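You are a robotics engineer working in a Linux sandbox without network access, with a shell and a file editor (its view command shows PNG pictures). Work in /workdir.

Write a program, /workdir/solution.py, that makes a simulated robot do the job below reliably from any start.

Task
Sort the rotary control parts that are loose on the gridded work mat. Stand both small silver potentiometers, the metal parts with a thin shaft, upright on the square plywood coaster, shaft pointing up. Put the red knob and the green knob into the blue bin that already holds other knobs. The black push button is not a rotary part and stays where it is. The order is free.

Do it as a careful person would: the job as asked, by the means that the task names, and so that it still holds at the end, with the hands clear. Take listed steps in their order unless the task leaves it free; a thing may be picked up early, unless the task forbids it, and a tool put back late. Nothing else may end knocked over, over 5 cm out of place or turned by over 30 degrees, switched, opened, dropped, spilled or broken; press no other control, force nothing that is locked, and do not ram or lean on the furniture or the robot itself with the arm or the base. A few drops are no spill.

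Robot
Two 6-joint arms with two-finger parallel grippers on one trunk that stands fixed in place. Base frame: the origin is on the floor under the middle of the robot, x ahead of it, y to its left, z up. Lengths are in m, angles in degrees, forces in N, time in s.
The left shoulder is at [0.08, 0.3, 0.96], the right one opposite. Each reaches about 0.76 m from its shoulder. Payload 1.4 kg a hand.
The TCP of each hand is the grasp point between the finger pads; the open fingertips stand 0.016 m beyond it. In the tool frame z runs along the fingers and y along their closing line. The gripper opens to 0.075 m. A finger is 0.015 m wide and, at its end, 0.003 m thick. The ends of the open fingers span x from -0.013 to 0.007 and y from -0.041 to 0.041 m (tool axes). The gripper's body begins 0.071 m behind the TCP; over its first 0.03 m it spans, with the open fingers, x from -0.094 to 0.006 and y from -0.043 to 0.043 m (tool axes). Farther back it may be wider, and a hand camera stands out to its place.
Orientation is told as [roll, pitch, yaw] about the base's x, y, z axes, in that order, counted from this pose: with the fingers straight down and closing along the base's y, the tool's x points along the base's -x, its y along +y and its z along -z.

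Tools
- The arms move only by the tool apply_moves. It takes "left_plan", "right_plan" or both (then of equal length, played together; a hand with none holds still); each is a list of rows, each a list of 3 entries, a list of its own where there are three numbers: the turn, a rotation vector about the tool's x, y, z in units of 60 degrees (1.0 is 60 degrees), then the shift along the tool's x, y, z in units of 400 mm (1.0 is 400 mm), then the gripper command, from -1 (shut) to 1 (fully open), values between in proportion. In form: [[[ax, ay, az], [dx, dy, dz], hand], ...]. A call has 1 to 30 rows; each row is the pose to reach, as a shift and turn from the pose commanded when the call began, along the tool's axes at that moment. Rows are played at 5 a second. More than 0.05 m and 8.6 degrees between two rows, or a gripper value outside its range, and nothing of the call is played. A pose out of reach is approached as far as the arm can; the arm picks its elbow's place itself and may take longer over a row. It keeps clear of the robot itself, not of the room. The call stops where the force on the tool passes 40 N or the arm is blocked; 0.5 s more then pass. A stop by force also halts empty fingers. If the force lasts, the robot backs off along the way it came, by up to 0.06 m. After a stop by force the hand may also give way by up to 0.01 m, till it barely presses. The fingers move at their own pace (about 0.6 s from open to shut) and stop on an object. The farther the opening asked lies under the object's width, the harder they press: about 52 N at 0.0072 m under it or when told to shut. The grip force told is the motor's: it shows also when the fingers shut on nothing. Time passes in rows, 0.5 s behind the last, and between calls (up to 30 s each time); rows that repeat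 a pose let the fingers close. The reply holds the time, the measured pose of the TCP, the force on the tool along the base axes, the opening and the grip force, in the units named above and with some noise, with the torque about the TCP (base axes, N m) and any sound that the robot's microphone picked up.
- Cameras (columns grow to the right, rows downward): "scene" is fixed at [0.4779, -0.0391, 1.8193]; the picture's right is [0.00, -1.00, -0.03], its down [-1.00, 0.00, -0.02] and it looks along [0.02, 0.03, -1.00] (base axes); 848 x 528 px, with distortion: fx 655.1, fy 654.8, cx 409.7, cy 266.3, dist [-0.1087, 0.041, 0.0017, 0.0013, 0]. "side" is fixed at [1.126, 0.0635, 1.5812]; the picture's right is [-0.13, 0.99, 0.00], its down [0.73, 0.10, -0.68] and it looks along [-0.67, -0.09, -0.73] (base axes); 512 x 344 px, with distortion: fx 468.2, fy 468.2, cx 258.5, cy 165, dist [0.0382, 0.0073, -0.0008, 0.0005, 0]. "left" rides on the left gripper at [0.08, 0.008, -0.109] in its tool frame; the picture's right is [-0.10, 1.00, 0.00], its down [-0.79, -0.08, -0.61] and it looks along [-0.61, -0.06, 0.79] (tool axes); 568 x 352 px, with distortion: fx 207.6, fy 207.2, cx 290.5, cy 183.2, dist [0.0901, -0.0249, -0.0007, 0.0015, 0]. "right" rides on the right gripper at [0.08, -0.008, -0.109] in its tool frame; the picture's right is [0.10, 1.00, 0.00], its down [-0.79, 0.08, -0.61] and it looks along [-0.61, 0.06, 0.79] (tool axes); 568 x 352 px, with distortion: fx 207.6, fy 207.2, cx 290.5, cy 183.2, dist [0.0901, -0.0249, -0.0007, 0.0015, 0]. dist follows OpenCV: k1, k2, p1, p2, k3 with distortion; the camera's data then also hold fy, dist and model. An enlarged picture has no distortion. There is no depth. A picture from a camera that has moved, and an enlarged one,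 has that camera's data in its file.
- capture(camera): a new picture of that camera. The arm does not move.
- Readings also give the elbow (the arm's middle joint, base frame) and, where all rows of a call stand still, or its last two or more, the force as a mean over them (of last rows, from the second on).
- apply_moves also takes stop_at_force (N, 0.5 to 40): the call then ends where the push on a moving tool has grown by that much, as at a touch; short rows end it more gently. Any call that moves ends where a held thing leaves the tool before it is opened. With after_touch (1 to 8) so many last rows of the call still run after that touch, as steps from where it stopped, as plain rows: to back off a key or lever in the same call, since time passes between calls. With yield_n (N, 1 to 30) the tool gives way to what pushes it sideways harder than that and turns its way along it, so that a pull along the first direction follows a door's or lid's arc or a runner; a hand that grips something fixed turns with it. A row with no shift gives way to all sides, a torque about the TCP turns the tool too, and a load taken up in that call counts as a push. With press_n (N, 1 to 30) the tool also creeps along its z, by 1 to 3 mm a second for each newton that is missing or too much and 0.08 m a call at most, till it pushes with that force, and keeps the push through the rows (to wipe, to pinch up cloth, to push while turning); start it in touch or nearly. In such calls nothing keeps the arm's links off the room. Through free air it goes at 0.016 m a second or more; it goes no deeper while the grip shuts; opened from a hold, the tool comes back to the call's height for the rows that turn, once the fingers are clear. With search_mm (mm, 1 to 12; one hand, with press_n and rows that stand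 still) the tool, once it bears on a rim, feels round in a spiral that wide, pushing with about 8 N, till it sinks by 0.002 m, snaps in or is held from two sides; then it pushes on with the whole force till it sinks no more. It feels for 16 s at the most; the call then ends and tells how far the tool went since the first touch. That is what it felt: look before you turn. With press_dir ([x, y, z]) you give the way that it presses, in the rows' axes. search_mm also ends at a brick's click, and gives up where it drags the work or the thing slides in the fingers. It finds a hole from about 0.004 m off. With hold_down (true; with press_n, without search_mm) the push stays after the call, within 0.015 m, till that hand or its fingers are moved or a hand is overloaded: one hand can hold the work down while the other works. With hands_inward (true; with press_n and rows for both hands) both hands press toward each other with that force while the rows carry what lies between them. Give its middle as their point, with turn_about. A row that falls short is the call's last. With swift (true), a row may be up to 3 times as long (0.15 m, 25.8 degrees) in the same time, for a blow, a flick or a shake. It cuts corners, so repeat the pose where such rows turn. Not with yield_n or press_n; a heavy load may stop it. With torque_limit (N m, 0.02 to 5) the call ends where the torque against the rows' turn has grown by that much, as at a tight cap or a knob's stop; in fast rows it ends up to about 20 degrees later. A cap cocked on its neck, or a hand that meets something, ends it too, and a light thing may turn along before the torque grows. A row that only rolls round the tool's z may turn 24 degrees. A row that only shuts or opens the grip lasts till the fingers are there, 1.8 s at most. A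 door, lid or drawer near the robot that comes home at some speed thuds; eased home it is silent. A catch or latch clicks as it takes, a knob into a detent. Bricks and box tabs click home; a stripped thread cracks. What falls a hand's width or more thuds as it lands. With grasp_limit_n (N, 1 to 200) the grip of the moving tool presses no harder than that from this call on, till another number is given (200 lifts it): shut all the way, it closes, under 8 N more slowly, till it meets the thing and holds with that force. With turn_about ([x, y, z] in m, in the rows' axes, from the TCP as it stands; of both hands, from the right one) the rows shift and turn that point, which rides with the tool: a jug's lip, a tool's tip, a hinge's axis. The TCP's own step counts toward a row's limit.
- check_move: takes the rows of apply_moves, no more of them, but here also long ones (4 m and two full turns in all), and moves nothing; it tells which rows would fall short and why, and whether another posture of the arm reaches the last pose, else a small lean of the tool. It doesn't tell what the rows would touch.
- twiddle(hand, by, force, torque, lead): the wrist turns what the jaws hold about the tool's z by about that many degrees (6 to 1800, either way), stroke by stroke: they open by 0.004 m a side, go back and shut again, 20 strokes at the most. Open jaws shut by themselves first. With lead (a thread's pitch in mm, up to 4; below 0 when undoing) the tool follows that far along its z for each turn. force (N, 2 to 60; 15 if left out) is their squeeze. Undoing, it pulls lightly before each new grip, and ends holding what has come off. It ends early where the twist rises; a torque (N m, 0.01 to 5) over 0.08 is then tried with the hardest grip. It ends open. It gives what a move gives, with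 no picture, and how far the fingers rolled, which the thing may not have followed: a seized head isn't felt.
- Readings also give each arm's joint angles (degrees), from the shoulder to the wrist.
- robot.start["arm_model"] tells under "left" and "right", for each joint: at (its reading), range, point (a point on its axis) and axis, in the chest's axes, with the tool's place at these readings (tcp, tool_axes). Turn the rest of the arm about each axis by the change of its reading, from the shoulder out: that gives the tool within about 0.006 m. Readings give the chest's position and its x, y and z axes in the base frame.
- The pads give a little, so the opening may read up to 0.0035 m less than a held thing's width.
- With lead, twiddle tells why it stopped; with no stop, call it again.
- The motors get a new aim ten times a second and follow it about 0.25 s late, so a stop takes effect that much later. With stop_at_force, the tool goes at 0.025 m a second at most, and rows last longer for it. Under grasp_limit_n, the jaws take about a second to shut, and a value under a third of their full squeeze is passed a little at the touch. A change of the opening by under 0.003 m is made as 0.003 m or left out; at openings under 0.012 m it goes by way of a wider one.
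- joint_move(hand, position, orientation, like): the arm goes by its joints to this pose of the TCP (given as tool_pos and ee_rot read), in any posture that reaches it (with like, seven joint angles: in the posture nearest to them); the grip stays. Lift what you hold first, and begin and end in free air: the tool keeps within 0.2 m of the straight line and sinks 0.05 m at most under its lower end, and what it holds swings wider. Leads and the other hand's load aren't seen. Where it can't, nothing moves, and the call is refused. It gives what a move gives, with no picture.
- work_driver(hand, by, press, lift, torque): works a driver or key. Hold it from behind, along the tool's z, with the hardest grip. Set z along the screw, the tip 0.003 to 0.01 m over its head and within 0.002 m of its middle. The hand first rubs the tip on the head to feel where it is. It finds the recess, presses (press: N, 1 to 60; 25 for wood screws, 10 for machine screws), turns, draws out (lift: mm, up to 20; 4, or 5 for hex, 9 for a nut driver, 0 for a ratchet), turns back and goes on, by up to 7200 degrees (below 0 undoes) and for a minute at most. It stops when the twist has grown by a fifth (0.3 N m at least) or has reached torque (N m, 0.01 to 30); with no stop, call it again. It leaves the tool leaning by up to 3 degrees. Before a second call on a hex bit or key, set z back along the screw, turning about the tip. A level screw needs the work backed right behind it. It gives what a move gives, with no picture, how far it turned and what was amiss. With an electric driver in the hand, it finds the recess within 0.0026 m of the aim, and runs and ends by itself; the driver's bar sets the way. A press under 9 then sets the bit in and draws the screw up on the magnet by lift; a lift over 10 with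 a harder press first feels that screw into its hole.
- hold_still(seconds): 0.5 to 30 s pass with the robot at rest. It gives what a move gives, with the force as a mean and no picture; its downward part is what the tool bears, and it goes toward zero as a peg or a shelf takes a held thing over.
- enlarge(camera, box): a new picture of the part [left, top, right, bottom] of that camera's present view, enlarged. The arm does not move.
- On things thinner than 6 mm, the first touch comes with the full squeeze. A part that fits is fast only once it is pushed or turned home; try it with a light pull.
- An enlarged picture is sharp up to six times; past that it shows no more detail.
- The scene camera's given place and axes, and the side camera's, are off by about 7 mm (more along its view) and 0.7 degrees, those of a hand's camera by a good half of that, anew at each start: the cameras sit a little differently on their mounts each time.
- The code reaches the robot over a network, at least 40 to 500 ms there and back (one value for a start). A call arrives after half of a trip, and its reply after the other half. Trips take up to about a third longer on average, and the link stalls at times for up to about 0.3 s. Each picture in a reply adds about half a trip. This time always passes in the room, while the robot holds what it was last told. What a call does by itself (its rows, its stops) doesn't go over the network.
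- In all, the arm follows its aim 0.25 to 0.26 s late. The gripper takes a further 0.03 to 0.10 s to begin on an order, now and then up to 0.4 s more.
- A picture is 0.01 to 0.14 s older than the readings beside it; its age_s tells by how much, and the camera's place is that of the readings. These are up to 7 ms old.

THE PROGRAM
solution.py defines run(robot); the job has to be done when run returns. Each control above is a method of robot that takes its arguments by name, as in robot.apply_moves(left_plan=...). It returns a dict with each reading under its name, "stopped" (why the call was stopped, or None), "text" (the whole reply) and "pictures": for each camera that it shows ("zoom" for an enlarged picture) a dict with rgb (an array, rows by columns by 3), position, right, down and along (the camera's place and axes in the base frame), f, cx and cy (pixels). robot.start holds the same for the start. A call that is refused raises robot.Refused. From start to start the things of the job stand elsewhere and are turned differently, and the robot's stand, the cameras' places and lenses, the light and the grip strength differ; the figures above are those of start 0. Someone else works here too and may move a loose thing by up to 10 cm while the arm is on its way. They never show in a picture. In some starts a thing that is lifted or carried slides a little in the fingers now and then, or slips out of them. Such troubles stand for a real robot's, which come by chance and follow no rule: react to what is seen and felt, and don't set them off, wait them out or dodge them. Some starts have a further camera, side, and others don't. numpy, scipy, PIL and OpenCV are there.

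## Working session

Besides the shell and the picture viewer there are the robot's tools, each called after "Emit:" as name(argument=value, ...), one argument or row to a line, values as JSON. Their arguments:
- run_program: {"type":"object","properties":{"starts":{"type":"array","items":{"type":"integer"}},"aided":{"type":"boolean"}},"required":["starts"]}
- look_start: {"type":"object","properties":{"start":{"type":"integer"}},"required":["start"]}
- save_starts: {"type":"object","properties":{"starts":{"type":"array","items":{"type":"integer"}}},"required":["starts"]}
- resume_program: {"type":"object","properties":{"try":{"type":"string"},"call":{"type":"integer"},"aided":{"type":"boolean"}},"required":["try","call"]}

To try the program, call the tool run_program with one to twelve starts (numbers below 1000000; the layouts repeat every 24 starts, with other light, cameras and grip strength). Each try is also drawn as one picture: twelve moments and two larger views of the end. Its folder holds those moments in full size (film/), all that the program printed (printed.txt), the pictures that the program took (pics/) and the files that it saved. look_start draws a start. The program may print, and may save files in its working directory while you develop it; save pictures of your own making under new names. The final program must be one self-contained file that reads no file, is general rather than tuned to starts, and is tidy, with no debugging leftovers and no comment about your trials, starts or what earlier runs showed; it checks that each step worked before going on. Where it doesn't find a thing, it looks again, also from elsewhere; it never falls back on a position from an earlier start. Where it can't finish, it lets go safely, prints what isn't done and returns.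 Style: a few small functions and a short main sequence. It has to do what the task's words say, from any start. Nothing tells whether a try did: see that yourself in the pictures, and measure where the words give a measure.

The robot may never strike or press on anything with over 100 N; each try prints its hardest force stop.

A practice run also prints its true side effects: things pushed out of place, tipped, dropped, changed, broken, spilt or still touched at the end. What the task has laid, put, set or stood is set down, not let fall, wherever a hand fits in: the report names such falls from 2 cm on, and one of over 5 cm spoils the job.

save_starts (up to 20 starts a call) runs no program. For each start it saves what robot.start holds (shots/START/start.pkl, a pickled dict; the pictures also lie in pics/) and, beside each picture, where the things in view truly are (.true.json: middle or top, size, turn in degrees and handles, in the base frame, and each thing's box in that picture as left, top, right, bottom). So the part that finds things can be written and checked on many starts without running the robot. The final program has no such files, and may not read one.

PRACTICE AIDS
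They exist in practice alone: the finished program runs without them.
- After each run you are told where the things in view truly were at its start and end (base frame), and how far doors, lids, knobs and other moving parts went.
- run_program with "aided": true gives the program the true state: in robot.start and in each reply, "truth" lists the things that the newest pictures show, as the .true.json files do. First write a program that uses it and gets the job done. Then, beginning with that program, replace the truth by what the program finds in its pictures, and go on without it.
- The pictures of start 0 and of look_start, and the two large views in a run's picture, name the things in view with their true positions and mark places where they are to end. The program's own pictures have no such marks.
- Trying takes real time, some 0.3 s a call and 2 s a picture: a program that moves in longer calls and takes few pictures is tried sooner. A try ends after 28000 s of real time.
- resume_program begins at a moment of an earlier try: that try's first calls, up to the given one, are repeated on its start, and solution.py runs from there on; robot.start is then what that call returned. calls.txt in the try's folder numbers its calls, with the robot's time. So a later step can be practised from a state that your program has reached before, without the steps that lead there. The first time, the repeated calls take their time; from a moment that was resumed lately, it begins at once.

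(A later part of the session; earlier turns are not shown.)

```bash
cd /workdir && sed -n 1,480p src.py
```

```text
"""Stand the potentiometers on the coaster and put the red and the green knob into the bin.

The mat's grid is the common ruler: the scene camera places the things on it, and each hand
camera tells where on it the hand truly is. Lengths are in m, joint angles in rad, yaw and tilt in degrees.
"""
from collections import namedtuple
from contextlib import suppress
from itertools import product
import pickle  # DEV

import cv2
import numpy as np
from scipy import ndimage as ndi
from scipy.optimize import least_squares
from scipy.spatial.transform import Rotation as Rot
np.set_printoptions(suppress=True, linewidth=200, legacy='1.25')  # DEV
LOG = lambda *a: print(*[np.round(x, 4) if isinstance(x, (float, np.ndarray, np.floating)) else x for x in a])  # DEV

MAT = 0.813                                       # height of the mat's top
PITCH = np.array([0.0248, 0.0249])                # its grid, along x and y
AREA = np.array([[0.40, -0.60], [0.95, 0.62]])    # the part of the bench that is searched
PIXEL = 0.0007                                    # of the top views
UP = np.array([0.0, 0.0, 1.0])
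COASTER_TOP, BIN_FLOOR, KNOB_HEIGHT = 0.005, 0.003, 0.012
BIN_STOCK = -0.02                                 # the bin's own knobs lie in front of this x, from its middle

POTS, KNOBS = ('first potentiometer', 'second potentiometer'), ('red knob', 'green knob')
NAMES = POTS + KNOBS + ('button', 'coaster', 'bin')
TARGETS = {'pot': 'coaster', 'knob': 'bin'}

Thing = namedtuple('Thing', 'name kind pos yaw')  # pos is the middle of its base


class Trouble(Exception):
    """A step did not work out, so the mat has to be looked at anew."""


# Shapes

def ring(radius, height):
    angles = np.arange(24) * np.pi / 12
    return np.c_[radius * np.cos(angles), radius * np.sin(angles), np.full(24, height)]


def slab(profile, half_width):
    return np.array([(x, y, z) for x, z in profile for y in (-half_width, half_width)])


def spin(yaw):
    return Rot.from_euler('z', yaw, degrees=True).as_matrix()


SHAPES = {
    'pot': [np.r_[ring(0.0085, 0), ring(0.0085, 0.007)], ring(0.0085, 0.007),
            np.r_[ring(0.003, 0.007), ring(0.003, 0.022)]],
    'knob': [np.r_[ring(0.0135, 0), ring(0.0135, 0.006), ring(0.0105, 0.012)]],
    'button': [ring(0.0135, 0.016), ring(0.0105, 0.02)],
    'coaster': [slab([(-0.045, 0), (-0.045, 0.005), (0.045, 0.005), (0.045, 0)], 0.045)],
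    'bin': [slab([(-0.095, 0), (-0.095, 0.042), (-0.05, 0.09), (0.095, 0.09), (0.095, 0)], 0.065)],
}
SHAPES['fallen'] = [part[:, ::-1] + [-0.0035, 0, 0.0085] for part in SHAPES['pot']]   # on its side, shaft along x
FINGER_EDGE = np.array([(3.9, 15.7, -30), (3.9, 7.7, -10.7), (3.9, 2.9, 15.7), (3.9, 1.9, 17.2),
                        (2.4, 0, 17.2), (-18.1, 0, 5), (-27, 0, -10)]) / 1000   # as the hand's camera sees it


# Pictures

class View:
    """A picture with the pose and the lens of its camera."""

    def __init__(self, pic):
        self.rgb = np.asarray(pic['rgb'], np.float32)
        self.pos = np.array(pic['position'], float)
        self.axes = np.array([pic['right'], pic['down'], pic['along']], float)
        self.focal = np.array([pic['f'], pic.get('fy', pic['f'])], float)
        self.centre = np.array([pic['cx'], pic['cy']], float)
        if 'dist' in pic:
            lens = np.r_[np.c_[np.diag(self.focal), self.centre], [UP]]
            self.rgb = cv2.undistort(self.rgb, lens, np.array(pic['dist'], float))

    def moved(self, turn, shift):
        self.axes, self.pos = self.axes @ turn.T, self.pos + shift
        return self

    def project(self, points):
        local = (points - self.pos) @ self.axes.T
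        return local[..., :2] / np.maximum(local[..., 2:], 1e-3) * self.focal + self.centre

    def inset(self, uv):
        return np.minimum(uv, np.array(self.rgb.shape[1::-1]) - 1 - uv).min(-1)

    def pixels(self):
        return np.dstack(np.indices(self.rgb.shape[:2])[::-1])

    def rays(self, uv):
        return (np.asarray(uv) - self.centre) / self.focal @ self.axes[:2] + self.axes[2]

    def on_mat(self, uv, height=0.0):
        """The places on the mat under the points that these pixels show at that height."""
        rays = self.rays(uv)
        return self.pos + rays * (self.pos[2] - MAT - height) / np.maximum(-rays[..., 2:], 1e-6) - height * UP


def sample(image, uv):
    return cv2.remap(image, uv.astype(np.float32), None, cv2.INTER_LINEAR)


def top_view(views):
    """Join pictures of one camera into one that looks straight down on the bench."""
    pos = views[0].pos
    shape = ((AREA[1] - AREA[0]) / PIXEL).astype(int)
    cy, cx = (AREA[1] - pos[:2]) / PIXEL
    top = View(dict(rgb=np.zeros((*shape, 3)), position=pos, right=[0, -1, 0], down=[-1, 0, 0], along=-UP,
                    f=(pos[2] - MAT) / PIXEL, cx=cx, cy=cy))
    points, best = top.on_mat(top.pixels()), np.zeros(shape)
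    for view in views:
        uv = view.project(points)
        inset = view.inset(uv)
        top.rgb[inset > best] = sample(view.rgb, uv)[inset > best]
        best = np.maximum(best, inset)
    return top


def line_points(view, turns=24):
    """Points on thin, faint, grey lines: their pixels, directions and strengths."""
    grey = np.log(view.rgb.mean(2) + 10)
    y, x = np.mgrid[-12:13, -12:13]
    bank = []
    for a in np.arange(turns) * np.pi / turns:
        across, along = (x * np.cos(a) + y * np.sin(a)) / 1.3, (y * np.cos(a) - x * np.sin(a)) / 5
        bell = np.exp(-(across ** 2 + along ** 2) / 2)
        kernel = bell * (np.average(across ** 2, weights=bell) - across ** 2)
        bank.append(cv2.filter2D(grey, -1, (2 * kernel / np.abs(kernel).sum()).astype(np.float32)))
    bank = np.array(bank)
    strength, smooth = bank.max(0), cv2.GaussianBlur(view.rgb, (0, 0), 1.5)
    other = (ndi.gaussian_gradient_magnitude(grey, 1.2) > 0.045) | (smooth.min(2) < 0.5 * smooth.max(2))
    v, u = np.nonzero(~ndi.maximum_filter(other, 9, mode='constant', cval=True) & (strength > 0.01))
    i, peak = bank[:, v, u].argmax(0), strength[v, u]

    def vertex(before, after):
        return 0.5 * (before - after) / (before + after - 2 * peak - 1e-9)

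    angle = (i + vertex(bank[i - 1, v, u], bank[(i + 1) % turns, v, u])) * np.pi / turns
    du, dv = np.cos(angle), np.sin(angle)
    before, after = [ndi.map_coordinates(strength, [v + s * dv, u + s * du], order=1) for s in (-1, 1)]
    crest, offset = (peak > before) & (peak >= after), vertex(before, after)
    return np.c_[u + offset * du, v + offset * dv][crest], np.c_[-dv, du][crest], peak[crest]


def square_up(view, uv, along):
    """The turn of the camera that lays the lines along x and y; the rays to them, and the axis that each crosses."""
    rays = view.rays(uv)
    planes = np.cross(rays, view.rays(uv + along))
    rays, planes = [a / np.linalg.norm(a, axis=1, keepdims=True) for a in (rays, planes)]

    def slant(turn):
        axes = Rot.from_rotvec(turn).as_matrix()[:2].T
        return np.abs(planes @ axes) / np.sqrt(1 - (rays @ axes) ** 2)

    turn = np.zeros(3)
    for scale in (0.15, 0.08, 0.04, 0.03):
        turn = least_squares(lambda t: np.r_[slant(t).min(1) / scale, t / 0.1], turn, loss='arctan', max_nfev=10).x
    straight = slant(turn).min(1) < 0.09
    return turn, rays[straight], slant(turn).argmax(1)[straight]


def fit_grid(view, usable):
    """The camera's turn from its stated pose, and its place: x and y from a crossing of the grid, and z."""
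    uv, along, strength = line_points(view)
    keep = np.flatnonzero(usable(view.on_mat(uv)))
    if len(keep) < 300:
        raise Trouble('too little of the grid is in view')
    keep = keep[strength[keep] >= np.median(strength[keep])][::1 + len(keep) // 8000]
    turn, rays, axis = square_up(view, uv[keep], along[keep])

    def cells(turn, height):
        turned = Rot.from_rotvec(turn).apply(rays)
        return turned[np.arange(len(axis)), axis] / -turned[:, 2] * height / PITCH[axis]

    heights, trials = view.pos[2] - MAT + np.arange(-0.025, 0.025, 0.0005), []
    heights = heights[heights > 0.7 * heights.mean()]
    for tip in np.mgrid[-1:2, -1:2, 0:1].reshape(3, -1).T * 0.014:
        beat = np.exp(2j * np.pi * cells(turn + tip, heights[:, None])) @ np.eye(2)[axis]
        i = np.abs(beat).sum(1).argmax()
        trials.append((np.abs(beat[i]).sum(), *(turn + tip), *(-np.angle(beat[i]) / (2 * np.pi)), heights[i]))
    pose = np.array(max(trials)[1:])
    pixels = view.focal[0] * PITCH[axis] * -rays[:, 2] / np.hypot(pose[5], cells(pose[:3], pose[5]) * PITCH[axis])

    def miss(pose):
        return ((cells(pose[:3], pose[5]) + pose[3 + axis] + 0.5) % 1 - 0.5) * pixels

    for scale in (3, 1.5, 0.8):
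        pose = least_squares(miss, pose, loss='arctan', f_scale=scale, x_scale=[1, 1, 1, 4, 4, 0.1], max_nfev=15).x
    on_line = np.abs(miss(pose)) < 0.8
    LOG('    grid', np.bincount(axis[on_line], minlength=2), round(on_line.mean(), 2), 'turn', np.degrees(pose[:3]).round(2), 'h', pose[5])  # DEV
    if on_line.mean() < 0.5 or np.bincount(axis[on_line], minlength=2).min() < 50:
        raise Trouble('the grid is not clear')
    return Rot.from_rotvec(pose[:3]).as_matrix(), np.r_[pose[3:5] * PITCH, pose[5] + MAT]


def best_shift(view, points, tangents, shifts, gap):
    """The shift that lays an outline best along edges of the picture, and how well, up to 1."""
    along = view.project(points + 0.01 * tangents) - view.project(points)
    along *= gap / (np.linalg.norm(along, axis=1, keepdims=True) + 1e-12)
    uv = view.project(points + shifts[:, None])
    steps = [np.log((sample(view.rgb, uv + way) + 15) / (sample(view.rgb, uv - way) + 15))
             for way in (along[:, ::-1] * [1, -1], along)]
    across, lengthwise = np.linalg.norm(steps, axis=-1)
    scores = ((across - lengthwise) / (across + lengthwise + 0.15)).mean(-1)
    return shifts[scores.argmax()], scores.max()


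def trace(view, corners):
    """Points at even steps along a line through corners, and its direction at each."""
    run = np.r_[0, np.linalg.norm(np.diff(view.project(corners), axis=0), axis=1).cumsum()]
    steps = np.linspace(0, run[-1], int(np.clip(run[-1] / 1.5, 8, 100)), endpoint=False)
    i, part = np.divmod(np.interp(steps, run, np.arange(len(run))), 1)
    tangents = np.diff(corners, axis=0)[i.astype(int)]
    return corners[i.astype(int)] + part[:, None] * tangents, tangents


def silhouette(view, thing):
    traces = []
    for part in SHAPES[thing.kind]:
        part = part @ spin(thing.yaw).T + thing.pos
        hull = cv2.convexHull(view.project(part).astype(np.float32), returnPoints=False)[:, 0]
        traces.append(trace(view, part[np.r_[hull, hull[0]]]))
    return [np.vstack(a) for a in zip(*traces)]


def match(view, thing, span, turn=0):
    """The thing moved to where its silhouette fits the picture best, and how well it fits."""
    square = np.mgrid[-10:11, -10:11, 0:1].reshape(3, -1).T / 10
    for span, turn, gap in ((span, turn, 1.2 + 80 * span), (span / 4, turn / 10, 1.2)):
        turned = [thing._replace(yaw=thing.yaw + a) for a in np.unique(np.linspace(-turn, turn, 21))]
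        shift, score, thing = max(((*best_shift(view, *silhouette(view, t), span * square, gap), t) for t in turned),
                                  key=lambda trial: trial[1])
        thing = thing._replace(pos=thing.pos + shift)
    return thing, score


def scan(whole, zoom):
    """A sharp top view of the bench, joined from enlarged parts of a camera's whole view."""
    size = np.array(whole.rgb.shape[1::-1])
    places = whole.project(np.mgrid[0.47:0.86:0.02, -0.45:0.53:0.02, MAT:1].reshape(3, -1).T)
    tiles = np.unique(places[whole.inset(places) > 0] * 3 // size, axis=0)
    return top_view([zoom(np.r_[tile * 0.31 * size, (tile * 0.31 + 0.38) * size].astype(int).tolist()) for tile in tiles])


def colours(top):
    """Masks of the colours that matter, judged against the mat's own."""
    small = cv2.resize(top.rgb, None, fx=1 / 8, fy=1 / 8, interpolation=cv2.INTER_AREA)
    mat = np.median(small[small.min(2) > 0], axis=0)
    rgb = cv2.GaussianBlur(top.rgb, (0, 0), 0.8) / mat + 0.1
    r, g, b = rgb.transpose(2, 0, 1)
    glare = ndi.maximum_filter(top.rgb.min(2) > 215, 3)
    light, grey = rgb.mean(2), (rgb.max(2) < 1.2 * rgb.min(2)) | glare
    local = light / cv2.resize(ndi.median_filter(small.mean(2) / mat.mean() + 0.1, 11), light.shape[::-1])
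    return dict(mat=grey & (light > 0.6) & (light < 1.8), wood=(light > 1.6) & (r > b),
                blue=b > 1.4 * np.maximum(r, g), red=r > 1.7 * np.maximum(g, b), green=g > 1.35 * np.maximum(r, b),
                silver=4 * (ndi.minimum_filter(np.maximum(local, light), 3) - 1.05) * grey,
                black=np.maximum(5 * (0.95 - local), ndi.minimum_filter(local, 9) > 1.2),
                brown=(r > 1.15 * b) & (r > 1.08 * g) & (r < 1.6 * g) & ~glare,
                cold=b / r, busy=ndi.gaussian_gradient_magnitude(np.log(light), 1) > 0.025)


class Mat:
    """The mat as the scene camera shows it: its edges and a crossing of its grid."""

    def __init__(self, robot):
        self.robot, self.turn, self.shift = robot, np.eye(3), np.zeros(3)
        top = self.look()
        plain = ndi.uniform_filter(colours(top)['mat'].astype(np.float32), 21) > 0.5
        labels, _ = ndi.label(plain)
        pixels = np.argwhere(labels == np.bincount(labels[plain]).argmax())[::10, ::-1]
        self.edges = np.percentile(top.on_mat(pixels)[:, :2], [1, 99], axis=0)
        self.turn, place = fit_grid(top, self.covers)
        self.crossing, self.shift[2] = top.pos[:2] - place[:2], place[2] - top.pos[2]
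        self.edges = np.percentile(top.moved(self.turn, self.shift).on_mat(pixels)[:, :2], [1, 99], axis=0)
        self.edges[0, 0] = self.front(top)
        LOG('mat edges', self.edges.ravel(), 'crossing', self.crossing)  # DEV

    def front(self, top):
        """The x at which the grid begins; the furniture in front of the mat may have the mat's own colour."""
        points = np.moveaxis(np.mgrid[AREA[0, 0]:0.7:0.002, -0.3:0.45:PITCH[1], MAT:1][..., 0], 0, -1)
        points[..., 1] += (self.crossing[1] + 0.3) % PITCH[1]
        left, line, right = [sample(top.rgb, top.project(points + [0, y, 0])).mean(2) for y in (0.0025, 0, -0.0025)]
        contrast = ndi.median_filter(np.median(line - (left + right) / 2, axis=1), 7)
        return points[contrast < 0.4 * np.median(contrast[-50:]), 0, 0].max(initial=AREA[0, 0])

    def zoom(self, box):
        return View(self.robot.enlarge(camera='scene', box=box)['pictures']['zoom']).moved(self.turn, self.shift)

    def look(self):
        return scan(View(self.robot.start['pictures']['scene']), self.zoom)

    def covers(self, points, margin=0.0):
        return ((points[..., :2] > self.edges[0] + margin) & (points[..., :2] < self.edges[1] - margin)).all(-1)


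# Finding the things

def spots(top, mask, inner, outer, height, count=1):
    """The places where a disc lies on the mask and a ring round it does not, best first, each with its score."""
    n = int(1.2 * outer / PIXEL)
    r = np.hypot(*np.mgrid[-n:n + 1, -n:n + 1]) * PIXEL
    disc, band = r < inner, (r > outer) & (r < 1.2 * outer)
    scores = cv2.filter2D(np.clip(mask, 0, 1).astype(np.float32), -1, disc / disc.sum() - band / band.sum())
    for _ in range(count):
        _, score, _, uv = cv2.minMaxLoc(scores)
        cv2.circle(scores, uv, int(2 * inner / PIXEL), 0, -1)
        yield top.on_mat(uv, height), score


def within(thing, points, margin=0.0):
    """Whether points lie over the footprint of a thing, at least that far from its edges."""
    half = np.abs(SHAPES[thing.kind][0][:, :2]).max(0)
    return (np.abs((points - thing.pos) @ spin(thing.yaw))[..., :2] < half - margin).all(-1)


def find_bin(top, masks, things):
    """The bin is put where its outline has the extents of the largest blue area, then laid on the edges."""
    labels, count = ndi.label(ndi.binary_opening(masks['blue'], iterations=2))
    if not count:
        return
    hull = cv2.convexHull(np.argwhere(labels == np.bincount(labels[labels > 0]).argmax())[:, ::-1].astype(np.float32))[:, 0]
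    ways = ring(1, 0)[:, :2].T

    def miss(pose):
        corners = SHAPES['bin'][0] @ spin(pose[2]).T + [*pose[:2], MAT]
        return (top.project(corners) @ ways).max(0) - (hull @ ways).max(0)

    x, y, yaw = least_squares(miss, [*top.on_mat(hull.mean(0), 0.045)[:2], 0], loss='cauchy', f_scale=3, x_scale=[1, 1, 500]).x
    tray, fit = match(top, Thing('bin', 'bin', np.array([x, y, MAT]), yaw), 0.008, 3)
    LOG('   bin', tray.pos, round(tray.yaw, 1), np.median(np.abs(miss([x, y, yaw]))).round(1), round(fit, 2))  # DEV
    if fit > 0.5 and np.median(np.abs(miss([x, y, yaw]))) < 8:
        yield tray


def find_coaster(top, masks, things):
    for pos, cover in spots(top, masks['wood'], 0.042, 0.066, COASTER_TOP):
        coaster, fit = match(top, Thing('coaster', 'coaster', pos, 0), 0.012, 45)
        LOG('   coaster', coaster.pos, round(coaster.yaw), round(cover, 2), round(fit, 2))  # DEV
        if cover > 0.5 and fit > 0.5:
            yield coaster


def find_knobs(top, masks, things):
    for colour in ('red', 'green'):
        for pos, cover in spots(top, masks[colour], 0.013, 0.017, 0.009):
            if 'bin' in things and within(things['bin'], pos):
                base = BIN_FLOOR + KNOB_HEIGHT * (pos[0] < things['bin'].pos[0] + BIN_STOCK + 0.005)
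                pos = top.on_mat(top.project(pos + 0.009 * UP), base + 0.009) + base * UP
            knob, fit = match(top, Thing(colour + ' knob', 'knob', pos, 0), 0.007)
            LOG('  ', colour, knob.pos, round(cover, 2), round(fit, 2))  # DEV
            if cover > 0.2 and fit > 0.35:
                yield knob


def uncovered(top, things, rim=9):
    """A mask of what the things leave free in a top view."""
    mask = np.zeros(top.rgb.shape[:2], np.uint8)
    for thing in things:
        corners = top.project(np.vstack(SHAPES[thing.kind]) @ spin(thing.yaw).T + thing.pos)
        cv2.fillConvexPoly(mask, cv2.convexHull(corners.astype(np.int32)), 1)
    return ndi.maximum_filter(mask, rim) == 0


def find_pots(top, masks, things):
    """On the mat a potentiometer is a silver disc with a brown tab; on the plain coaster it is what has edges."""
    places, free, likely = top.on_mat(top.pixels(), 0.007), uncovered(top, things.values()), []
    for pos, cover in spots(top, masks['silver'] * free, 0.008, 0.0115, 0.007, 5):
        tab = (masks['brown'] & free & (np.linalg.norm(places - pos, axis=2) < 0.017)).sum() * PIXEL ** 2
        likely.append((pos, cover / 2 + min(tab / 8e-5, 0.5)))
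    if 'coaster' in things:
        busy = ndi.maximum_filter(masks['busy'] & within(things['coaster'], places, 0.004), 4)
        likely += [(pos + COASTER_TOP * UP, cover) for pos, cover in spots(top, busy, 0.009, 0.018, 0.012, 2)]
    found = [(*match(top, Thing('pot', 'pot', pos, 0), 0.009), evidence) for pos, evidence in likely if evidence > 0.6]
    LOG('   pots', [(*t.pos.round(4), round(e, 2), round(float(f), 2)) for t, f, e in found])  # DEV
    return [pot for pot, fit, evidence in sorted(found, key=lambda f: -f[1] - f[2]) if fit > 0.24]


def find_fallen(top, masks, things):
    """A potentiometer on its side is a silver T, either with a bit of brown beside it or on the coaster."""
    if POTS[1] in things:
        return
    wood = 'coaster' in things and ~uncovered(top, [things['coaster']], 1)
    silver, likely = np.clip(masks['silver'], 0, 1), ndi.maximum_filter(ndi.minimum_filter(masks['brown'], 2), 45)
    if np.any(wood):
        silver = np.where(wood, np.clip(12 * (masks['cold'] / np.median(masks['cold'][wood]) - 1.04), 0, 1), silver)
    silver = silver * uncovered(top, [thing for thing in things.values() if thing.kind != 'coaster'])
    scores = []
    for yaw in range(0, 360, 10):
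        x, y = np.tensordot(spin(yaw)[:2, :2].T, np.mgrid[33:-34:-1, 33:-34:-1] * PIXEL * 1000, 1)
        shaft, body = (abs(x - 11) < 7) & (abs(y) < 2), (abs(x) < 2.5) & (abs(y) < 7)
        beside = (abs(x - 15) < 7) & (abs(y) < 8) & ((abs(y) > 4.5) | (x > 20.5)) | (abs(x + 10) < 1.5) & (abs(y) < 7)
        kernel = (shaft / shaft.sum() + body / body.sum()) / 2 - beside / beside.sum()
        scores.append(cv2.filter2D(silver.astype(np.float32), -1, kernel) * (likely | wood))
    best, turn = np.max(scores, axis=0), np.argmax(scores, axis=0)
    for _ in POTS:
        _, score, _, uv = cv2.minMaxLoc(best)
        cv2.circle(best, uv, 25, 0, -1)
        base = COASTER_TOP * ('coaster' in things and within(things['coaster'], top.on_mat(uv, 0.014)))
        LOG('   fallen', top.on_mat(uv, base + 0.009), 10 * turn[uv[::-1]], round(score, 2))  # DEV
        if score > 0.6:
            yield Thing('pot', 'fallen', top.on_mat(uv, base + 0.009) + base * UP, 10 * turn[uv[::-1]])


def find_button(top, masks, things):
    found = [(*match(top, Thing('button', 'button', pos, 0), 0.008), cover)
             for pos, cover in spots(top, masks['black'] * uncovered(top, things.values()), 0.012, 0.02, 0.018, 5)]
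    button, fit, cover = max(found, key=lambda f: f[1] + f[2])
    LOG('   button', button.pos, sorted([(round(float(f), 2), round(c, 2)) for t, f, c in found], key=lambda f: -sum(f))[:2])  # DEV
    if fit > 0.4 and cover > 0.4:
        yield button


def find_things(top, mat, things):
    """Add what a top view shows to the things that are known already."""
    masks, places = colours(top), top.on_mat(top.pixels())
    for colour, margin in (('wood', 0), ('brown', -0.008), ('silver', -0.025), ('black', -0.008)):
        masks[colour] = masks[colour] * mat.covers(places, margin)
    for finder in (find_bin, find_coaster, find_knobs, find_pots, find_fallen, find_button):
        for thing in finder(top, masks, things):
            name = thing.name if thing.name != 'pot' else POTS[POTS[0] in things]
            things.setdefault(name, thing._replace(name=name))
    return things


# Arms

LINKS = np.array([0.264, 0.2522, 0.074])          # upper arm, forearm, wrist
HAND = np.array([0.0437, 0, 0.1665])              # from the wrist to the TCP, tool axes
DOWN = np.diag([-1.0, 1, -1])
LIMITS = np.radians([[-90, -80, 9, -71, -80, -110], [90, 110, 155, 99, 80, 110]])
FRICTION = np.radians([[-0.18, -1.1, -0.6, -0.25, -0.2, -0.2], [0.18, 0.8, 0.45, 0.3, 0.2, 0.2]])   # lag, each way
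FULL_OPENING = 0.075


def attitude(yaw, tilt):
    """The tool's axes with level jaws and the fingers tilted forward."""
    return Rot.from_euler('ZY', np.stack(np.broadcast_arrays(yaw, -tilt), -1), degrees=True).as_matrix() @ DOWN


def turn_between(a, b):
    """Rotation vectors from a to b, in a's axes."""
    return Rot.from_matrix(np.swapaxes(a, -1, -2) @ b).as_rotvec()


def backed_off(pos, rot, lift):
    """A place above pos, drawn back a little so that it stays in reach."""
    return pos + lift * (UP - 0.4 * np.cross(rot[..., 1], UP))


def reachable(q):
    return ((q > LIMITS[0]) & (q < LIMITS[1])).all(-1)


class Arm:
    """One arm. Its joint angles q are as the motors read them; its poses are the true ones over the mat."""

    def __init__(self, robot, hand):
        self.robot, self.hand = robot, hand
        self.side = 1 if hand == 'left' else -1
        self.shoulder = np.array(robot.start['chest position']) + [0.06, 0.3 * self.side, 0]
        self.camera = np.array([0.08, 0.008 * self.side, -0.109])
        self.error, self.overshoot, self.sightings = np.zeros(9), np.zeros(3), []
        self.opening = FULL_OPENING
        self.read(robot.start)
        self.reset()

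    def forward(self, q):
        pitch = q[..., 1:4].cumsum(-1)
        reach = 0.02 + np.sin(pitch) @ LINKS
        wrist = np.stack([reach * np.cos(q[..., 0]), reach * np.sin(q[..., 0]), np.cos(pitch) @ LINKS], -1)
        rot = (Rot.from_euler('ZYX', np.stack([q[..., 0], pitch[..., 2] - np.pi, q[..., 4]], -1))
               * Rot.from_rotvec(q[..., 5:] * UP)).as_matrix() @ DOWN
        return self.shoulder + wrist + rot @ HAND, rot

    def inverse(self, pos, rot):
```

```bash
cd /workdir && sed -n 480,990p src.py
```

```text
    def inverse(self, pos, rot):
        x, y, z = (pos - rot @ HAND - self.shoulder).T
        yaw = np.arctan2(y, x)
        pitch, roll, twist = (Rot.from_rotvec(-yaw[..., None] * UP) * Rot.from_matrix(rot @ DOWN)).as_euler('YXZ').T
        out, up = np.hypot(x, y) - 0.02 + LINKS[2] * np.sin(pitch), z + LINKS[2] * np.cos(pitch)
        bend = np.arccos(np.clip((out ** 2 + up ** 2 - LINKS[:2] @ LINKS[:2]) / (2 * LINKS[:2].prod()), -1, 1))
        upper = np.arctan2(out, up) - np.arctan2(LINKS[1] * np.sin(bend), LINKS[0] + LINKS[1] * np.cos(bend))
        return np.stack([yaw, upper, bend, pitch + np.pi - upper - bend, roll, twist], -1)

    def pose(self, q=None):
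        pos, rot = self.forward((self.q if q is None else q) + self.error[:6])
        return pos + self.error[6:], rot

    def joints(self, pos, rot):
        return self.inverse(pos - self.error[6:], rot) - self.error[:6]

    def read(self, reply):
        self.reply = reply  # DEV
        self.width = reply[self.hand + '_gripper_width']
        self.reading = (np.array(reply[self.hand + '_tool_pos']),
                        Rot.from_euler('xyz', reply[self.hand + '_ee_rot'], degrees=True).as_matrix() @ DOWN)
        self.q = self.inverse(*self.reading)

    def reset(self):
        """Command the pose that the arm is in, so that the commanded pose is known."""
        self.aim = pos, rot = self.reading
        angles = Rot.from_matrix(rot @ DOWN).as_euler('xyz', degrees=True)
        self.read(self.robot.joint_move(hand=self.hand, position=pos.tolist(), orientation=angles.tolist()))

    def play(self, turns, shifts, **options):
        grip = 2 * self.opening / FULL_OPENING - 1
        rows = [[(np.degrees(turn) / 60).tolist(), (shift / 0.4).tolist(), grip] for turn, shift in zip(turns, shifts)]
        reply = self.robot.apply_moves(**{self.hand + '_plan': rows}, **options)
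        self.read(reply)
        if reply['stopped']:
            LOG(reply['text'][:600])  # DEV
            self.reset()
            raise Trouble(f"the {self.hand} arm was stopped: {reply['stopped']}")

    def move(self, goal, step=0.02):
        """Go straight in the joints, each one led by as much as its friction makes it lag."""
        rows = int(np.abs(goal - self.q) @ [0.5, 0.35, 0.2, 0.15, 0.15, 0.15] / step) + 2
        path = np.r_[np.linspace(self.q, goal, rows), [goal]] + np.where(goal > self.q, FRICTION[1], FRICTION[0])
        path[:, 2] = np.maximum(path[:, 2], 0.8 * LIMITS[0, 2])
        for first in range(0, len(path), 30):
            pos, rot = self.forward(path[first:first + 30])
            (from_pos, from_rot), self.aim = self.aim, (pos[-1], rot[-1])
            self.play(turn_between(from_rot, rot), (pos - from_pos) @ from_rot)
        miss = self.pose()[0] - self.pose(goal)[0]
        LOG('    move', rows, 'to', self.pose(goal)[0], 'err', (miss * 1e3).round(1), 'bend', round(np.degrees(self.q[2])), 'F', self.reply[self.hand + '_contact_force'], 'w', self.width, 't', self.reply['t'])  # DEV
        if np.linalg.norm(miss) > 0.025:
            self.reset()
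            raise Trouble(f'the {self.hand} arm is held back')

    def descend(self, pos, rot):
        """Come down to a pose, allowing for how the last descents missed. Gives this one's miss."""
        self.move(self.joints(pos - self.overshoot, rot), 0.008)
        return self.pose()[0] - pos

    def settle(self, pos, rot, slack=(0.003, 0.003, 0.002)):
        """Come down to a pose in free air, anew if it is missed: the joints land true only from one side."""
        for attempt in range(6):
            if attempt:
                self.move(self.joints(backed_off(pos, rot, 0.014), rot), 0.008)
            miss = self.descend(pos, rot)
            self.overshoot = np.clip(self.overshoot + miss / 2, -0.005, 0.005)
            if (np.abs(miss) < slack).all():
                return True
        return False

    def grip(self, opening):
        self.opening = opening
        self.play(np.zeros((6, 3)), np.zeros((6, 3)), grasp_limit_n=30)
        LOG('    grip', opening, 'w', self.width, self.reply[self.hand + '_grip_force'], 'at', self.pose()[0], 'F', self.reply[self.hand + '_contact_force'])  # DEV

    def look(self, box=None):
        """A picture from the hand, or a part of it enlarged, with the camera where it is reckoned to be."""
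        reply = self.robot.enlarge(camera=self.hand, box=box) if box else self.robot.capture(camera=self.hand)
        view = View(reply['pictures']['zoom' if box else self.hand])
        pos, rot = self.pose()
        return view.moved(rot @ self.reading[1].T, pos + rot @ self.camera - view.pos)

    def find_camera(self):
        """Measure where the camera sits on the hand, from the outlines of the open fingers."""
        view = self.look([205, 125, 375, 230])
        pos, rot = self.pose()
        fingers = [(FINGER_EDGE + [0, self.width / 2, 0]) * [1, side, 1] @ rot.T + pos for side in (-1, 1)]
        tips = np.array([finger[3] for finger in fingers])
        square, offset = np.mgrid[-20:21, -20:21].reshape(2, -1).T / 20 @ view.axes[:2], np.zeros(3)
        for span, gap in ((0.012, 3), (0.002, 1.5), (0.001, 1.5)):
            shifts, scores = zip(*[best_shift(view, *trace(view, f + offset), span * square, gap) for f in fingers])
            seen = view.project(tips + offset + shifts)
            fit = least_squares(lambda shift: (view.project(tips + shift) - seen).ravel(), offset)
            offset = fit.x
        LOG('    fingers', (offset @ rot * 1e3).round(1), np.array(scores).round(2), np.abs(fit.fun).max())  # DEV
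        if min(scores) < 0.25 or np.abs(fit.fun).max() > 4 or np.linalg.norm(offset) > 0.025:
            raise Trouble('the fingers are not clear in the picture')
        self.camera = self.camera - offset @ rot

    def locate(self, mat, landmarks):
        """Find the hand's true pose on the grid; landmarks tell which cell it is over. Gives the picture."""
        view = self.look()
        pos, rot = self.pose()

        def usable(points):
            rays = (points - view.pos) @ rot
            at_fingers = self.camera - rays * 0.073 / np.minimum(rays[:, :1], -1e-6)
            hidden = (at_fingers[:, 2] < 0.022) & (np.abs(at_fingers[:, 1]) < 0.075)
            return mat.covers(points, -0.005) & ~hidden & (np.linalg.norm(rays, axis=1) < min(0.35, 5 * (view.pos[2] - MAT)))

        turn, place = fit_grid(view, usable)
        shift = place + np.r_[mat.crossing, 0] - view.pos
        shift[:2] = (shift[:2] + PITCH / 2) % PITCH - PITCH / 2
        view.moved(turn, shift)
        cells, clear = cells_off(view, landmarks)
        if not clear and not self.sightings:
            raise Trouble('the things are not clear in the picture')
        view.moved(np.eye(3), -cells * clear)
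        self.sightings.append((self.q, view.pos - turn @ rot @ self.camera, turn @ rot))
        self.fit_error()
        LOG('    locate: camera', (shift * 1e3).round(1), 'tcp', ((self.sightings[-1][1] - pos) * 1e3).round(1), 'dq', np.degrees(self.error[:6]).round(1), (self.error[6:] * 1e3).round(1))  # DEV
        return view

    def fit_error(self):
        """Offsets of the joints and of the base that explain the sightings, above all the last."""
        q, pos, rot = map(np.array, zip(*self.sightings))
        weights = np.r_[np.ones(len(q) - 1) / np.sqrt(len(q)), 20][:, None]

        def miss(error):
            reckoned = self.forward(q + error[:6])
            misses = np.c_[(reckoned[0] + error[6:] - pos) / 0.003, turn_between(rot, reckoned[1]) / 0.015]
            return np.r_[(weights * misses).ravel(), error[:6] / 0.03, error[6:] / 0.008]

        self.error = least_squares(miss, self.error).x


def cells_off(view, landmarks):
    """By how many whole cells of the grid the things appear shifted in a view, and whether that is clear."""
    shifts = np.mgrid[-2:3, -2:3, 0:1].reshape(3, -1).T * [*PITCH, 0]
    outlines = [silhouette(view, thing) for thing in landmarks if view.inset(view.project(thing.pos)) > 10]
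    scores = np.array([sum(best_shift(view, *outline, shift[None], 1.5)[1] for outline in outlines) for shift in shifts])
    LOG('    cell', shifts[scores.argmax()], len(outlines), np.sort(scores)[::-1][:3].round(2))  # DEV
    return shifts[scores.argmax()], scores.max() > np.sort(scores)[-2] + 0.5


# Planning

Hold = namedtuple('Hold', 'low opening loose radius widths stiffness')
HOLDS = {'pot': Hold(0.0115, 0.026, 0.024, 0.0085, (0.002, 0.009), 4),
         'knob': Hold(0.0015, 0.042, 0.035, 0.0135, (0.009, 0.031), 15)}
HOVER = 0.03
LOOKOUTS = (0.2, 0.08, 0.32)
YAWS, TILTS = np.arange(-60, 61, 6), np.arange(0, 63, 2)
Job = namedtuple('Job', 'cost arm thing target spot pick place')


def block(*spans, step=0.01):
    """Points along the edges of a box."""
    points = np.stack(np.meshgrid(*[np.linspace(a, b, int((b - a) / step) + 2) for a, b in spans]), -1).reshape(-1, 3)
    return points[((points == points.min(0)) | (points == points.max(0))).sum(1) > 1]


def hand_points(side, opening):
    """Points on the fingers, the gripper's body and the camera with its stalk, in tool axes."""
    z = np.arange(0.016, -0.07, -0.007)
    thickness = np.interp(z, [-0.044, -0.015, 0.016], [0.025, 0.010, 0.003])
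    back = np.interp(z, [-0.05, -0.035, 0.016], [-0.094, -0.058, -0.007])
    fingers = [np.c_[0.007 + a * (back - 0.007), s * (opening / 2 + b * thickness), z]
               for a, b in ((0, 0), (0, 1), (0.5, 1), (1, 1)) for s in (-1, 1)]
    camera = block(*[(-0.011, 0.011)] * 3, step=0.02) @ Rot.from_euler('y', 0.66).as_matrix() + [0.089, 0.009 * side, -0.121]
    return np.vstack([*fingers, camera, block((-0.094, 0.007), (-0.047, 0.047), (-0.086, -0.066), step=0.012),
                      block((-0.075, -0.013), (-0.031, 0.031), (-0.22, -0.09), step=0.03),
                      block((-0.015, 0.08), (0.004 * side - 0.004, 0.004 * side + 0.004), (-0.129, -0.119), step=0.012)])


def distance(thing, points):
    """How far points are from a thing."""
    x, y, z = np.moveaxis((points - thing.pos) @ spin(thing.yaw), -1, 0)
    if thing.kind == 'bin':
        ahead, across = np.abs(x) - 0.0935, np.abs(y) - 0.0635
        walls = np.abs(np.maximum(x - 0.0935, across)) - 0.0015, np.maximum(z - 0.09, 0.68 * (z - 0.14 - 1.07 * x))
        solids = [(np.maximum(walls[0], ahead - 0.0015), walls[1]),
                  (np.maximum(np.abs(x + 0.0935), across) - 0.0015, z - 0.043),
                  (np.maximum(x - BIN_STOCK, np.maximum(ahead, across)), z - BIN_FLOOR - KNOB_HEIGHT)]
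    elif thing.kind == 'coaster':
        solids = [(np.maximum(np.abs(x), np.abs(y)) - 0.045, z - COASTER_TOP)]
    else:
        corners = np.vstack(SHAPES[thing.kind])
        solids = [(np.hypot(x, y) - corners[:, 0].max(), z - corners[:, 2].max())]
    return np.min([np.hypot(np.maximum(beside, 0), np.maximum(above, 0)) for beside, above in solids], axis=0)


def clearance(pos, rot, body, things):
    """The least distance of the hand from the things, and of all but its fingertips from the mat, for each pose."""
    points = pos[:, None] + body @ np.swapaxes(rot, 1, 2)
    least = np.minimum((points[:, body[:, 2] < -0.05, 2] - MAT).min(1), 0.03)
    for thing in things:
        size = np.abs(np.vstack(SHAPES[thing.kind])).max(0) + 0.03
        near = (np.abs(points - thing.pos) < size * [1.3, 1.3, 1]).all(-1)
        np.minimum.at(least, np.nonzero(near)[0], distance(thing, points[near]))
    return least


def risk(gap):
    return np.where(gap > 0.002, (0.012 / np.maximum(gap, 0.002)) ** 2, np.inf)


def grasp_pose(spot, yaw, tilt, low):
    """The pose with the pads' ends astride a spot and the fingers' lowest corner that high above it."""
    rot, slope = attitude(yaw, tilt), np.radians(tilt)[..., None]
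    return spot + UP * (low + 0.006 * (np.cos(slope) + np.sin(slope))) - rot @ [0.001, 0, 0.010], rot


def stance_costs(arm, spots, low, opening, things):
    """How awkward it is to bring the hand down to each spot, by tilt; and the best yaw for each."""
    i, tilt, yaw = [a.ravel() for a in np.meshgrid(np.arange(len(spots)), TILTS, YAWS, indexing='ij')]
    pos, rot = grasp_pose(spots[i], yaw, tilt, low)
    q = arm.joints(pos, rot)
    ok = reachable(q) & reachable(arm.joints(backed_off(pos, rot, HOVER), rot))
    _, _, bend, _, roll, twist = np.degrees(q[ok]).T
    costs = np.full(len(i), np.inf)
    costs[ok] = (15 / (bend - 5)) ** 2 + (roll / 40) ** 2 + (twist / 70) ** 2 + ((tilt[ok] - 25) / 50) ** 2
    body = hand_points(arm.side, opening)
    for part in np.array_split(np.flatnonzero(ok), ok.sum() // 1000 + 1):
        gaps = [clearance(backed_off(pos[part], rot[part], lift), rot[part], body, things) for lift in (0, HOVER)]
        costs[part] += risk(np.minimum(*gaps))
    costs = costs.reshape(len(spots), len(TILTS), len(YAWS))
    return costs.min(2), YAWS[costs.argmin(2)]


def coaster_spots(coaster, things):
    offsets = np.mgrid[-3:4, -3:4, 0:1].reshape(3, -1).T * 0.01
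    spots = coaster.pos + offsets @ spin(coaster.yaw).T + COASTER_TOP * UP
    free = np.all([np.linalg.norm(spots - thing.pos, axis=1) > 0.032 for thing in things if thing is not coaster], axis=0)
    return spots[free], (np.abs(offsets[free]).max(1) / 0.025) ** 4


def bin_spots(tray, things):
    """Spots on the bin's floor or just over it, and as a last choice on the knobs that it holds."""
    offsets = [(BIN_STOCK + x, y, BIN_FLOOR + drop, (drop / 0.007) ** 2) for x in (0.019, 0.03, 0.055)
               for y in (-0.022, -0.011, 0, 0.011, 0.022) for drop in (0, 0.007, 0.014)]
    offsets += [(BIN_STOCK - x, y, BIN_FLOOR + KNOB_HEIGHT + drop, 22 + (drop / 0.007) ** 2) for x in (0.016, 0.033)
                for y in (-0.03, -0.018, 0, 0.018, 0.03) for drop in (0.002, 0.008, 0.014)]
    spots, costs = tray.pos + np.array(offsets)[:, :3] @ spin(tray.yaw).T, np.array(offsets)[:, 3]
    for knob in (thing for thing in things if thing.kind == 'knob'):
        costs = costs + np.where(np.linalg.norm((spots - knob.pos)[:, :2], axis=1) < 0.031,
                                 np.where(spots[:, 2] < knob.pos[2] + KNOB_HEIGHT, np.inf, 22), 0)
    return spots[np.isfinite(costs)], costs[np.isfinite(costs)]


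def relay_spots(mat, things):
    spots = np.mgrid[0.5:0.66:0.025, -0.09:0.1:0.03, MAT:1].reshape(3, -1).T
    return spots[mat.covers(spots, 0.02) & (np.min([distance(thing, spots) for thing in things], axis=0) > 0.03)]


def placings(arm, hold, spots, extra, things):
    """The costs of setting a thing down, by spot, tilt at picking and tilt at placing; and the yaws."""
    costs, yaws = stance_costs(arm, spots, hold.low, hold.loose, things)
    return (costs + extra[:, None])[:, None] + ((TILTS[:, None] - TILTS) / hold.stiffness) ** 2, yaws


def leave_room(spots, costs):
    """The costs, raised for the spots that make it harder to put a second thing beside."""
    apart = np.linalg.norm((spots[:, None] - spots)[..., :2], axis=2) > 0.035
    second = np.minimum(np.where(apart, costs.min((1, 2)), np.inf).min(1), 200)
    return costs + (second - second.min())[:, None, None]


def best_job(arm, thing, things, target, spots, costs, place_yaws):
    """The least awkward way for one arm to bring a thing to one of the spots."""
    hold = HOLDS[thing.kind]
    (pick,), (pick_yaws,) = stance_costs(arm, thing.pos[None], hold.low, hold.opening, things)
    k, i, j = np.unravel_index((costs + pick[:, None]).argmin(), costs.shape)
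    lean = hold.radius * abs(np.sin(np.radians(TILTS[i] - TILTS[j])))
    LOG('     ', arm.hand, thing.name, 'cost', pick[i], costs[k, i, j], (pick_yaws[i], TILTS[i]), (place_yaws[k, j], TILTS[j]), spots[k] - (target.pos if target else 0))  # DEV
    return Job(pick[i] + costs[k, i, j], arm, thing, target, spots[k], grasp_pose(thing.pos, pick_yaws[i], TILTS[i], hold.low),
               grasp_pose(spots[k], place_yaws[k, j], TILTS[j], hold.low + lean))


def jobs_for(thing, things, arms, mat):
    """Ways to sort a thing: straight to its place, or to a spot where it can be taken anew, by either arm."""
    hold, target = HOLDS[thing.kind], things[TARGETS[thing.kind]]
    others = [other for other in things.values() if other is not thing]
    spots, extra = (coaster_spots if thing.kind == 'pot' else bin_spots)(target, others)
    first = not any(other.kind == thing.kind and within(target, other.pos) for other in others)
    jobs, finishes = [], []
    for arm in arms:
        costs, yaws = placings(arm, hold, spots, extra, others)
        costs = leave_room(spots, costs) if first else costs
        jobs.append(best_job(arm, thing, others, target, spots, costs, yaws))
        finishes.append(costs.min((0, 2)))
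    stops = relay_spots(mat, others)
    if len(stops) and min(job.cost for job in jobs) > np.min(finishes) + 7:
        onward = np.min([(stance_costs(arm, stops, hold.low, hold.opening, others)[0] + finish).min(1)
                         for arm, finish in zip(arms, finishes)], axis=0)
        jobs += [best_job(arm, thing, others, None, stops, *placings(arm, hold, stops, onward + 4, others)) for arm in arms]
    return [job for job in jobs if np.isfinite(job.cost)]


def route(arm, goal, things, load=()):
    """Joint angles to pass through on the way to a goal: clear of the things, and low with a load."""
    body = np.vstack([hand_points(arm.side, max(arm.opening, arm.width)), *load])

    def detours(q):
        pos, rot = arm.pose(q)
        inward = np.r_[np.cos(q[0]), np.sin(q[0]), 0]
        ways = [arm.joints(backed_off(pos, rot, lift) - back * inward, rot)
                for lift in (0, 0.02, 0.045, 0.075) for back in (0, 0.05, 0.12) if lift or back]
        return [q] + [way for way in ways if reachable(way)]

    def cost(a, b):
        pos, rot = arm.pose(np.linspace(a, b, int(np.abs(b - a).max() / 0.035) + 2))
        gaps = np.minimum(clearance(pos, rot, body, things), pos[:, 2] - MAT - 0.012)
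        toll = (0.015 / np.maximum(gaps, 0.001)) ** 3 + 1 + 40 * len(load) * (pos[:, 2] - MAT)
        return toll[1:] @ np.linalg.norm(np.diff(pos, axis=0), axis=1)

    starts, ends = [[(cost(q, way), way) for way in detours(q)] for q in (arm.q, goal)]
    total, a, b = min(((c + cost(a, b) + d, a, b) for c, a in starts for d, b in ends), key=lambda way: way[0])
    LOG('    route cost', total, 'via', arm.pose(a)[0], arm.pose(b)[0])  # DEV
    return [q for q in (a, b) if q is not arm.q and q is not goal] + [goal]


# Doing the job

def travel(arm, pos, rot, things, load=()):
    for q in route(arm, arm.joints(pos, rot), things, load):
        arm.move(q)


def park(arm, things):
    travel(arm, np.array([0.30, 0.38 * arm.side, 0.94]), attitude(12 * arm.side, 10), things)
    arm.reset()


def lookout(arm, mat, y):
    """A pose above all things from which the hand's camera overlooks the mat."""
    return np.array([mat.edges[0, 0] + 0.015, y * arm.side, 0.945]), attitude(np.degrees(y - 0.3) * arm.side, 30)


def calibrate(arm, mat, things):
    """Find the hand's camera on the hand and the hand over the mat. Tells whether that worked."""
    for y in LOOKOUTS:
        try:
            travel(arm, *lookout(arm, mat, y), things)
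            arm.find_camera()
            arm.locate(mat, things)
            break
        except Trouble as trouble:
            print(f'Looking again: {trouble}.')
    park(arm, things)
    return bool(arm.sightings)


def search(arm, y, mat, things):
    """Look for the missing things with a hand's camera."""
    try:
        travel(arm, *lookout(arm, mat, y), things.values())
        find_things(scan(arm.locate(mat, things.values()), arm.look), mat, things)
    except Trouble as trouble:
        print(f'Looking again: {trouble}.')
    park(arm, things.values())


def survey(mat, arms, stowed=()):
    """All things by name: from above, else from the hands. Knobs stowed behind the bin's wall count as seen."""
    things = find_things(mat.look(), mat, {})
    for knob in stowed:
        things.setdefault(knob.name, knob)
    for y, arm in product(LOOKOUTS, arms):
        if any(name not in things for name in NAMES):
            LOG('SEARCH for', [name for name in NAMES if name not in things])  # DEV
            search(arm, y, mat, things)
    return things


def unsorted(things):
    """The names of the things that are not seen in their places."""
    return [name for name, target in zip(POTS + KNOBS, ('coaster', 'coaster', 'bin', 'bin'))
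            if not (name in things and target in things and within(things[target], things[name].pos, 0.008))]


def confirm(view, thing):
    """By how much the hand's camera sees a thing shifted, provided that it still is about where it was."""
    seen, fit = match(view, thing, 0.006)
    LOG('    confirm', thing.name, round(fit, 2), ((seen.pos - thing.pos) * 1e3).round(1))  # DEV
    if fit < 0.35:
        raise Trouble(f'the {thing.name} is not where it should be')
    return (seen.pos - thing.pos) * (fit > 0.55)


def holds(arm, thing):
    narrowest, widest = HOLDS[thing.kind].widths
    return arm.opening == 0 and narrowest < arm.width < widest


def check_hold(arm, thing):
    if not holds(arm, thing):
        raise Trouble(f'the {thing.name} is not in the fingers')


def rise(arm, pos, rot):
    arm.move(arm.joints(backed_off(pos, rot, HOVER), rot), 0.008)


def pick_up(job, mat, things):
    arm, thing, (pos, rot) = job.arm, job.thing, job.pick
    arm.opening = HOLDS[thing.kind].opening
    travel(arm, backed_off(pos, rot, HOVER), rot, things.values())
    pos = pos + confirm(arm.locate(mat, things.values()), thing)
    if not arm.settle(pos, rot):
        raise Trouble(f'the {arm.hand} hand does not settle')
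    arm.grip(0)
    check_hold(arm, thing)
    rise(arm, pos, rot)
    check_hold(arm, thing)


def carry(job, pos, rot, things):
    load = (np.vstack(SHAPES[job.thing.kind])[::3] + job.thing.pos - job.pick[0]) @ job.pick[1]
    travel(job.arm, pos, rot, [thing for thing in things.values() if thing is not job.thing], [load])
    check_hold(job.arm, job.thing)


def bring(job, mat, things):
    """Carry the thing over its spot, with a look at its target. Deep in the bin the grid is out of sight."""
    pos, rot = job.place
    hover = backed_off(pos, rot, HOVER)
    if job.target and job.target.kind == 'bin':
        back = (pos[0] - job.target.pos[0] + 0.06) * np.cross(rot[:, 1], UP)
        carry(job, np.r_[(pos - back)[:2], max(hover[2], MAT + 0.075)], rot, things)
        confirm(job.arm.locate(mat, things.values()), job.target)
        carry(job, hover, rot, things)
    else:
        carry(job, hover, rot, things)
        view = job.arm.locate(mat, things.values())
        if job.target:
            confirm(view, job.target)


def set_down(arm, thing, pos, rot):
    """Lower the held thing till it stands, let go and rise."""
    arm.settle(backed_off(pos, rot, 0.012), rot, (0.004, 0.004, 0.006))
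    miss = arm.descend(pos - 0.001 * UP, rot)
    if miss[2] > 0.0025:
        arm.descend(pos - min(miss[2], 0.005) * UP, rot)
    LOG('    set down', ((arm.pose()[0] - pos) * 1e3).round(1))  # DEV
    check_hold(arm, thing)
    arm.grip(HOLDS[thing.kind].loose)
    rise(arm, pos, rot)


def back_out(job, things):
    """After a mishap: put back what is still held, and get the hand clear."""
    arm, (pos, rot) = job.arm, job.pick
    if holds(arm, job.thing):
        with suppress(Trouble):
            carry(job, backed_off(pos, rot, HOVER), rot, things)
            set_down(arm, job.thing, pos, rot)
    arm.grip(HOLDS[job.thing.kind].loose)
    if arm.pose()[0][2] < MAT + 0.045:
        rise(arm, *arm.pose())


def transfer(job, mat, things):
    """Do a job. Tells whether the thing was let go at its spot."""
    try:
        pick_up(job, mat, things)
        bring(job, mat, things)
        set_down(job.arm, job.thing, *job.place)
        job.arm.look()  # DEV
        return True
    except Trouble as trouble:
        print(f'Looking again: {trouble}.')
        back_out(job, things)
        return False


def next_job(things, arms, mat):
    ready = [things[name] for name in unsorted(things) if name in things and TARGETS[things[name].kind] in things]
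    return min((job for thing in ready for job in jobs_for(thing, things, arms, mat)), key=lambda job: job.cost, default=None)


def run(robot):
    things, stowed = {}, []
    try:
        arms = [Arm(robot, hand) for hand in ('left', 'right')]
        for arm in arms:
            park(arm, [])
        mat = Mat(robot)
        things = find_things(mat.look(), mat, {})
        arms = [arm for arm in arms if calibrate(arm, mat, things.values())]
        things = survey(mat, arms)
        for _ in range(14):
            job = arms and next_job(things, arms, mat)
            if not job:
                break
            LOG('JOB', job.arm.hand, job.thing.name, job.thing.pos, '->', job.spot, job.cost)  # DEV
            if transfer(job, mat, things) and job.target is things.get('bin'):
                stowed.append(job.thing._replace(pos=job.spot))
            park(job.arm, things.values())
            things = survey(mat, arms, stowed)
    except (Trouble, robot.Refused) as trouble:
        print(f'Giving up: {trouble}.')
    print('Not in place: ' + ', '.join(unsorted(things)) if unsorted(things) else 'All four parts are in their places.')
    LOG(' ' * 3000)  # DEV
```

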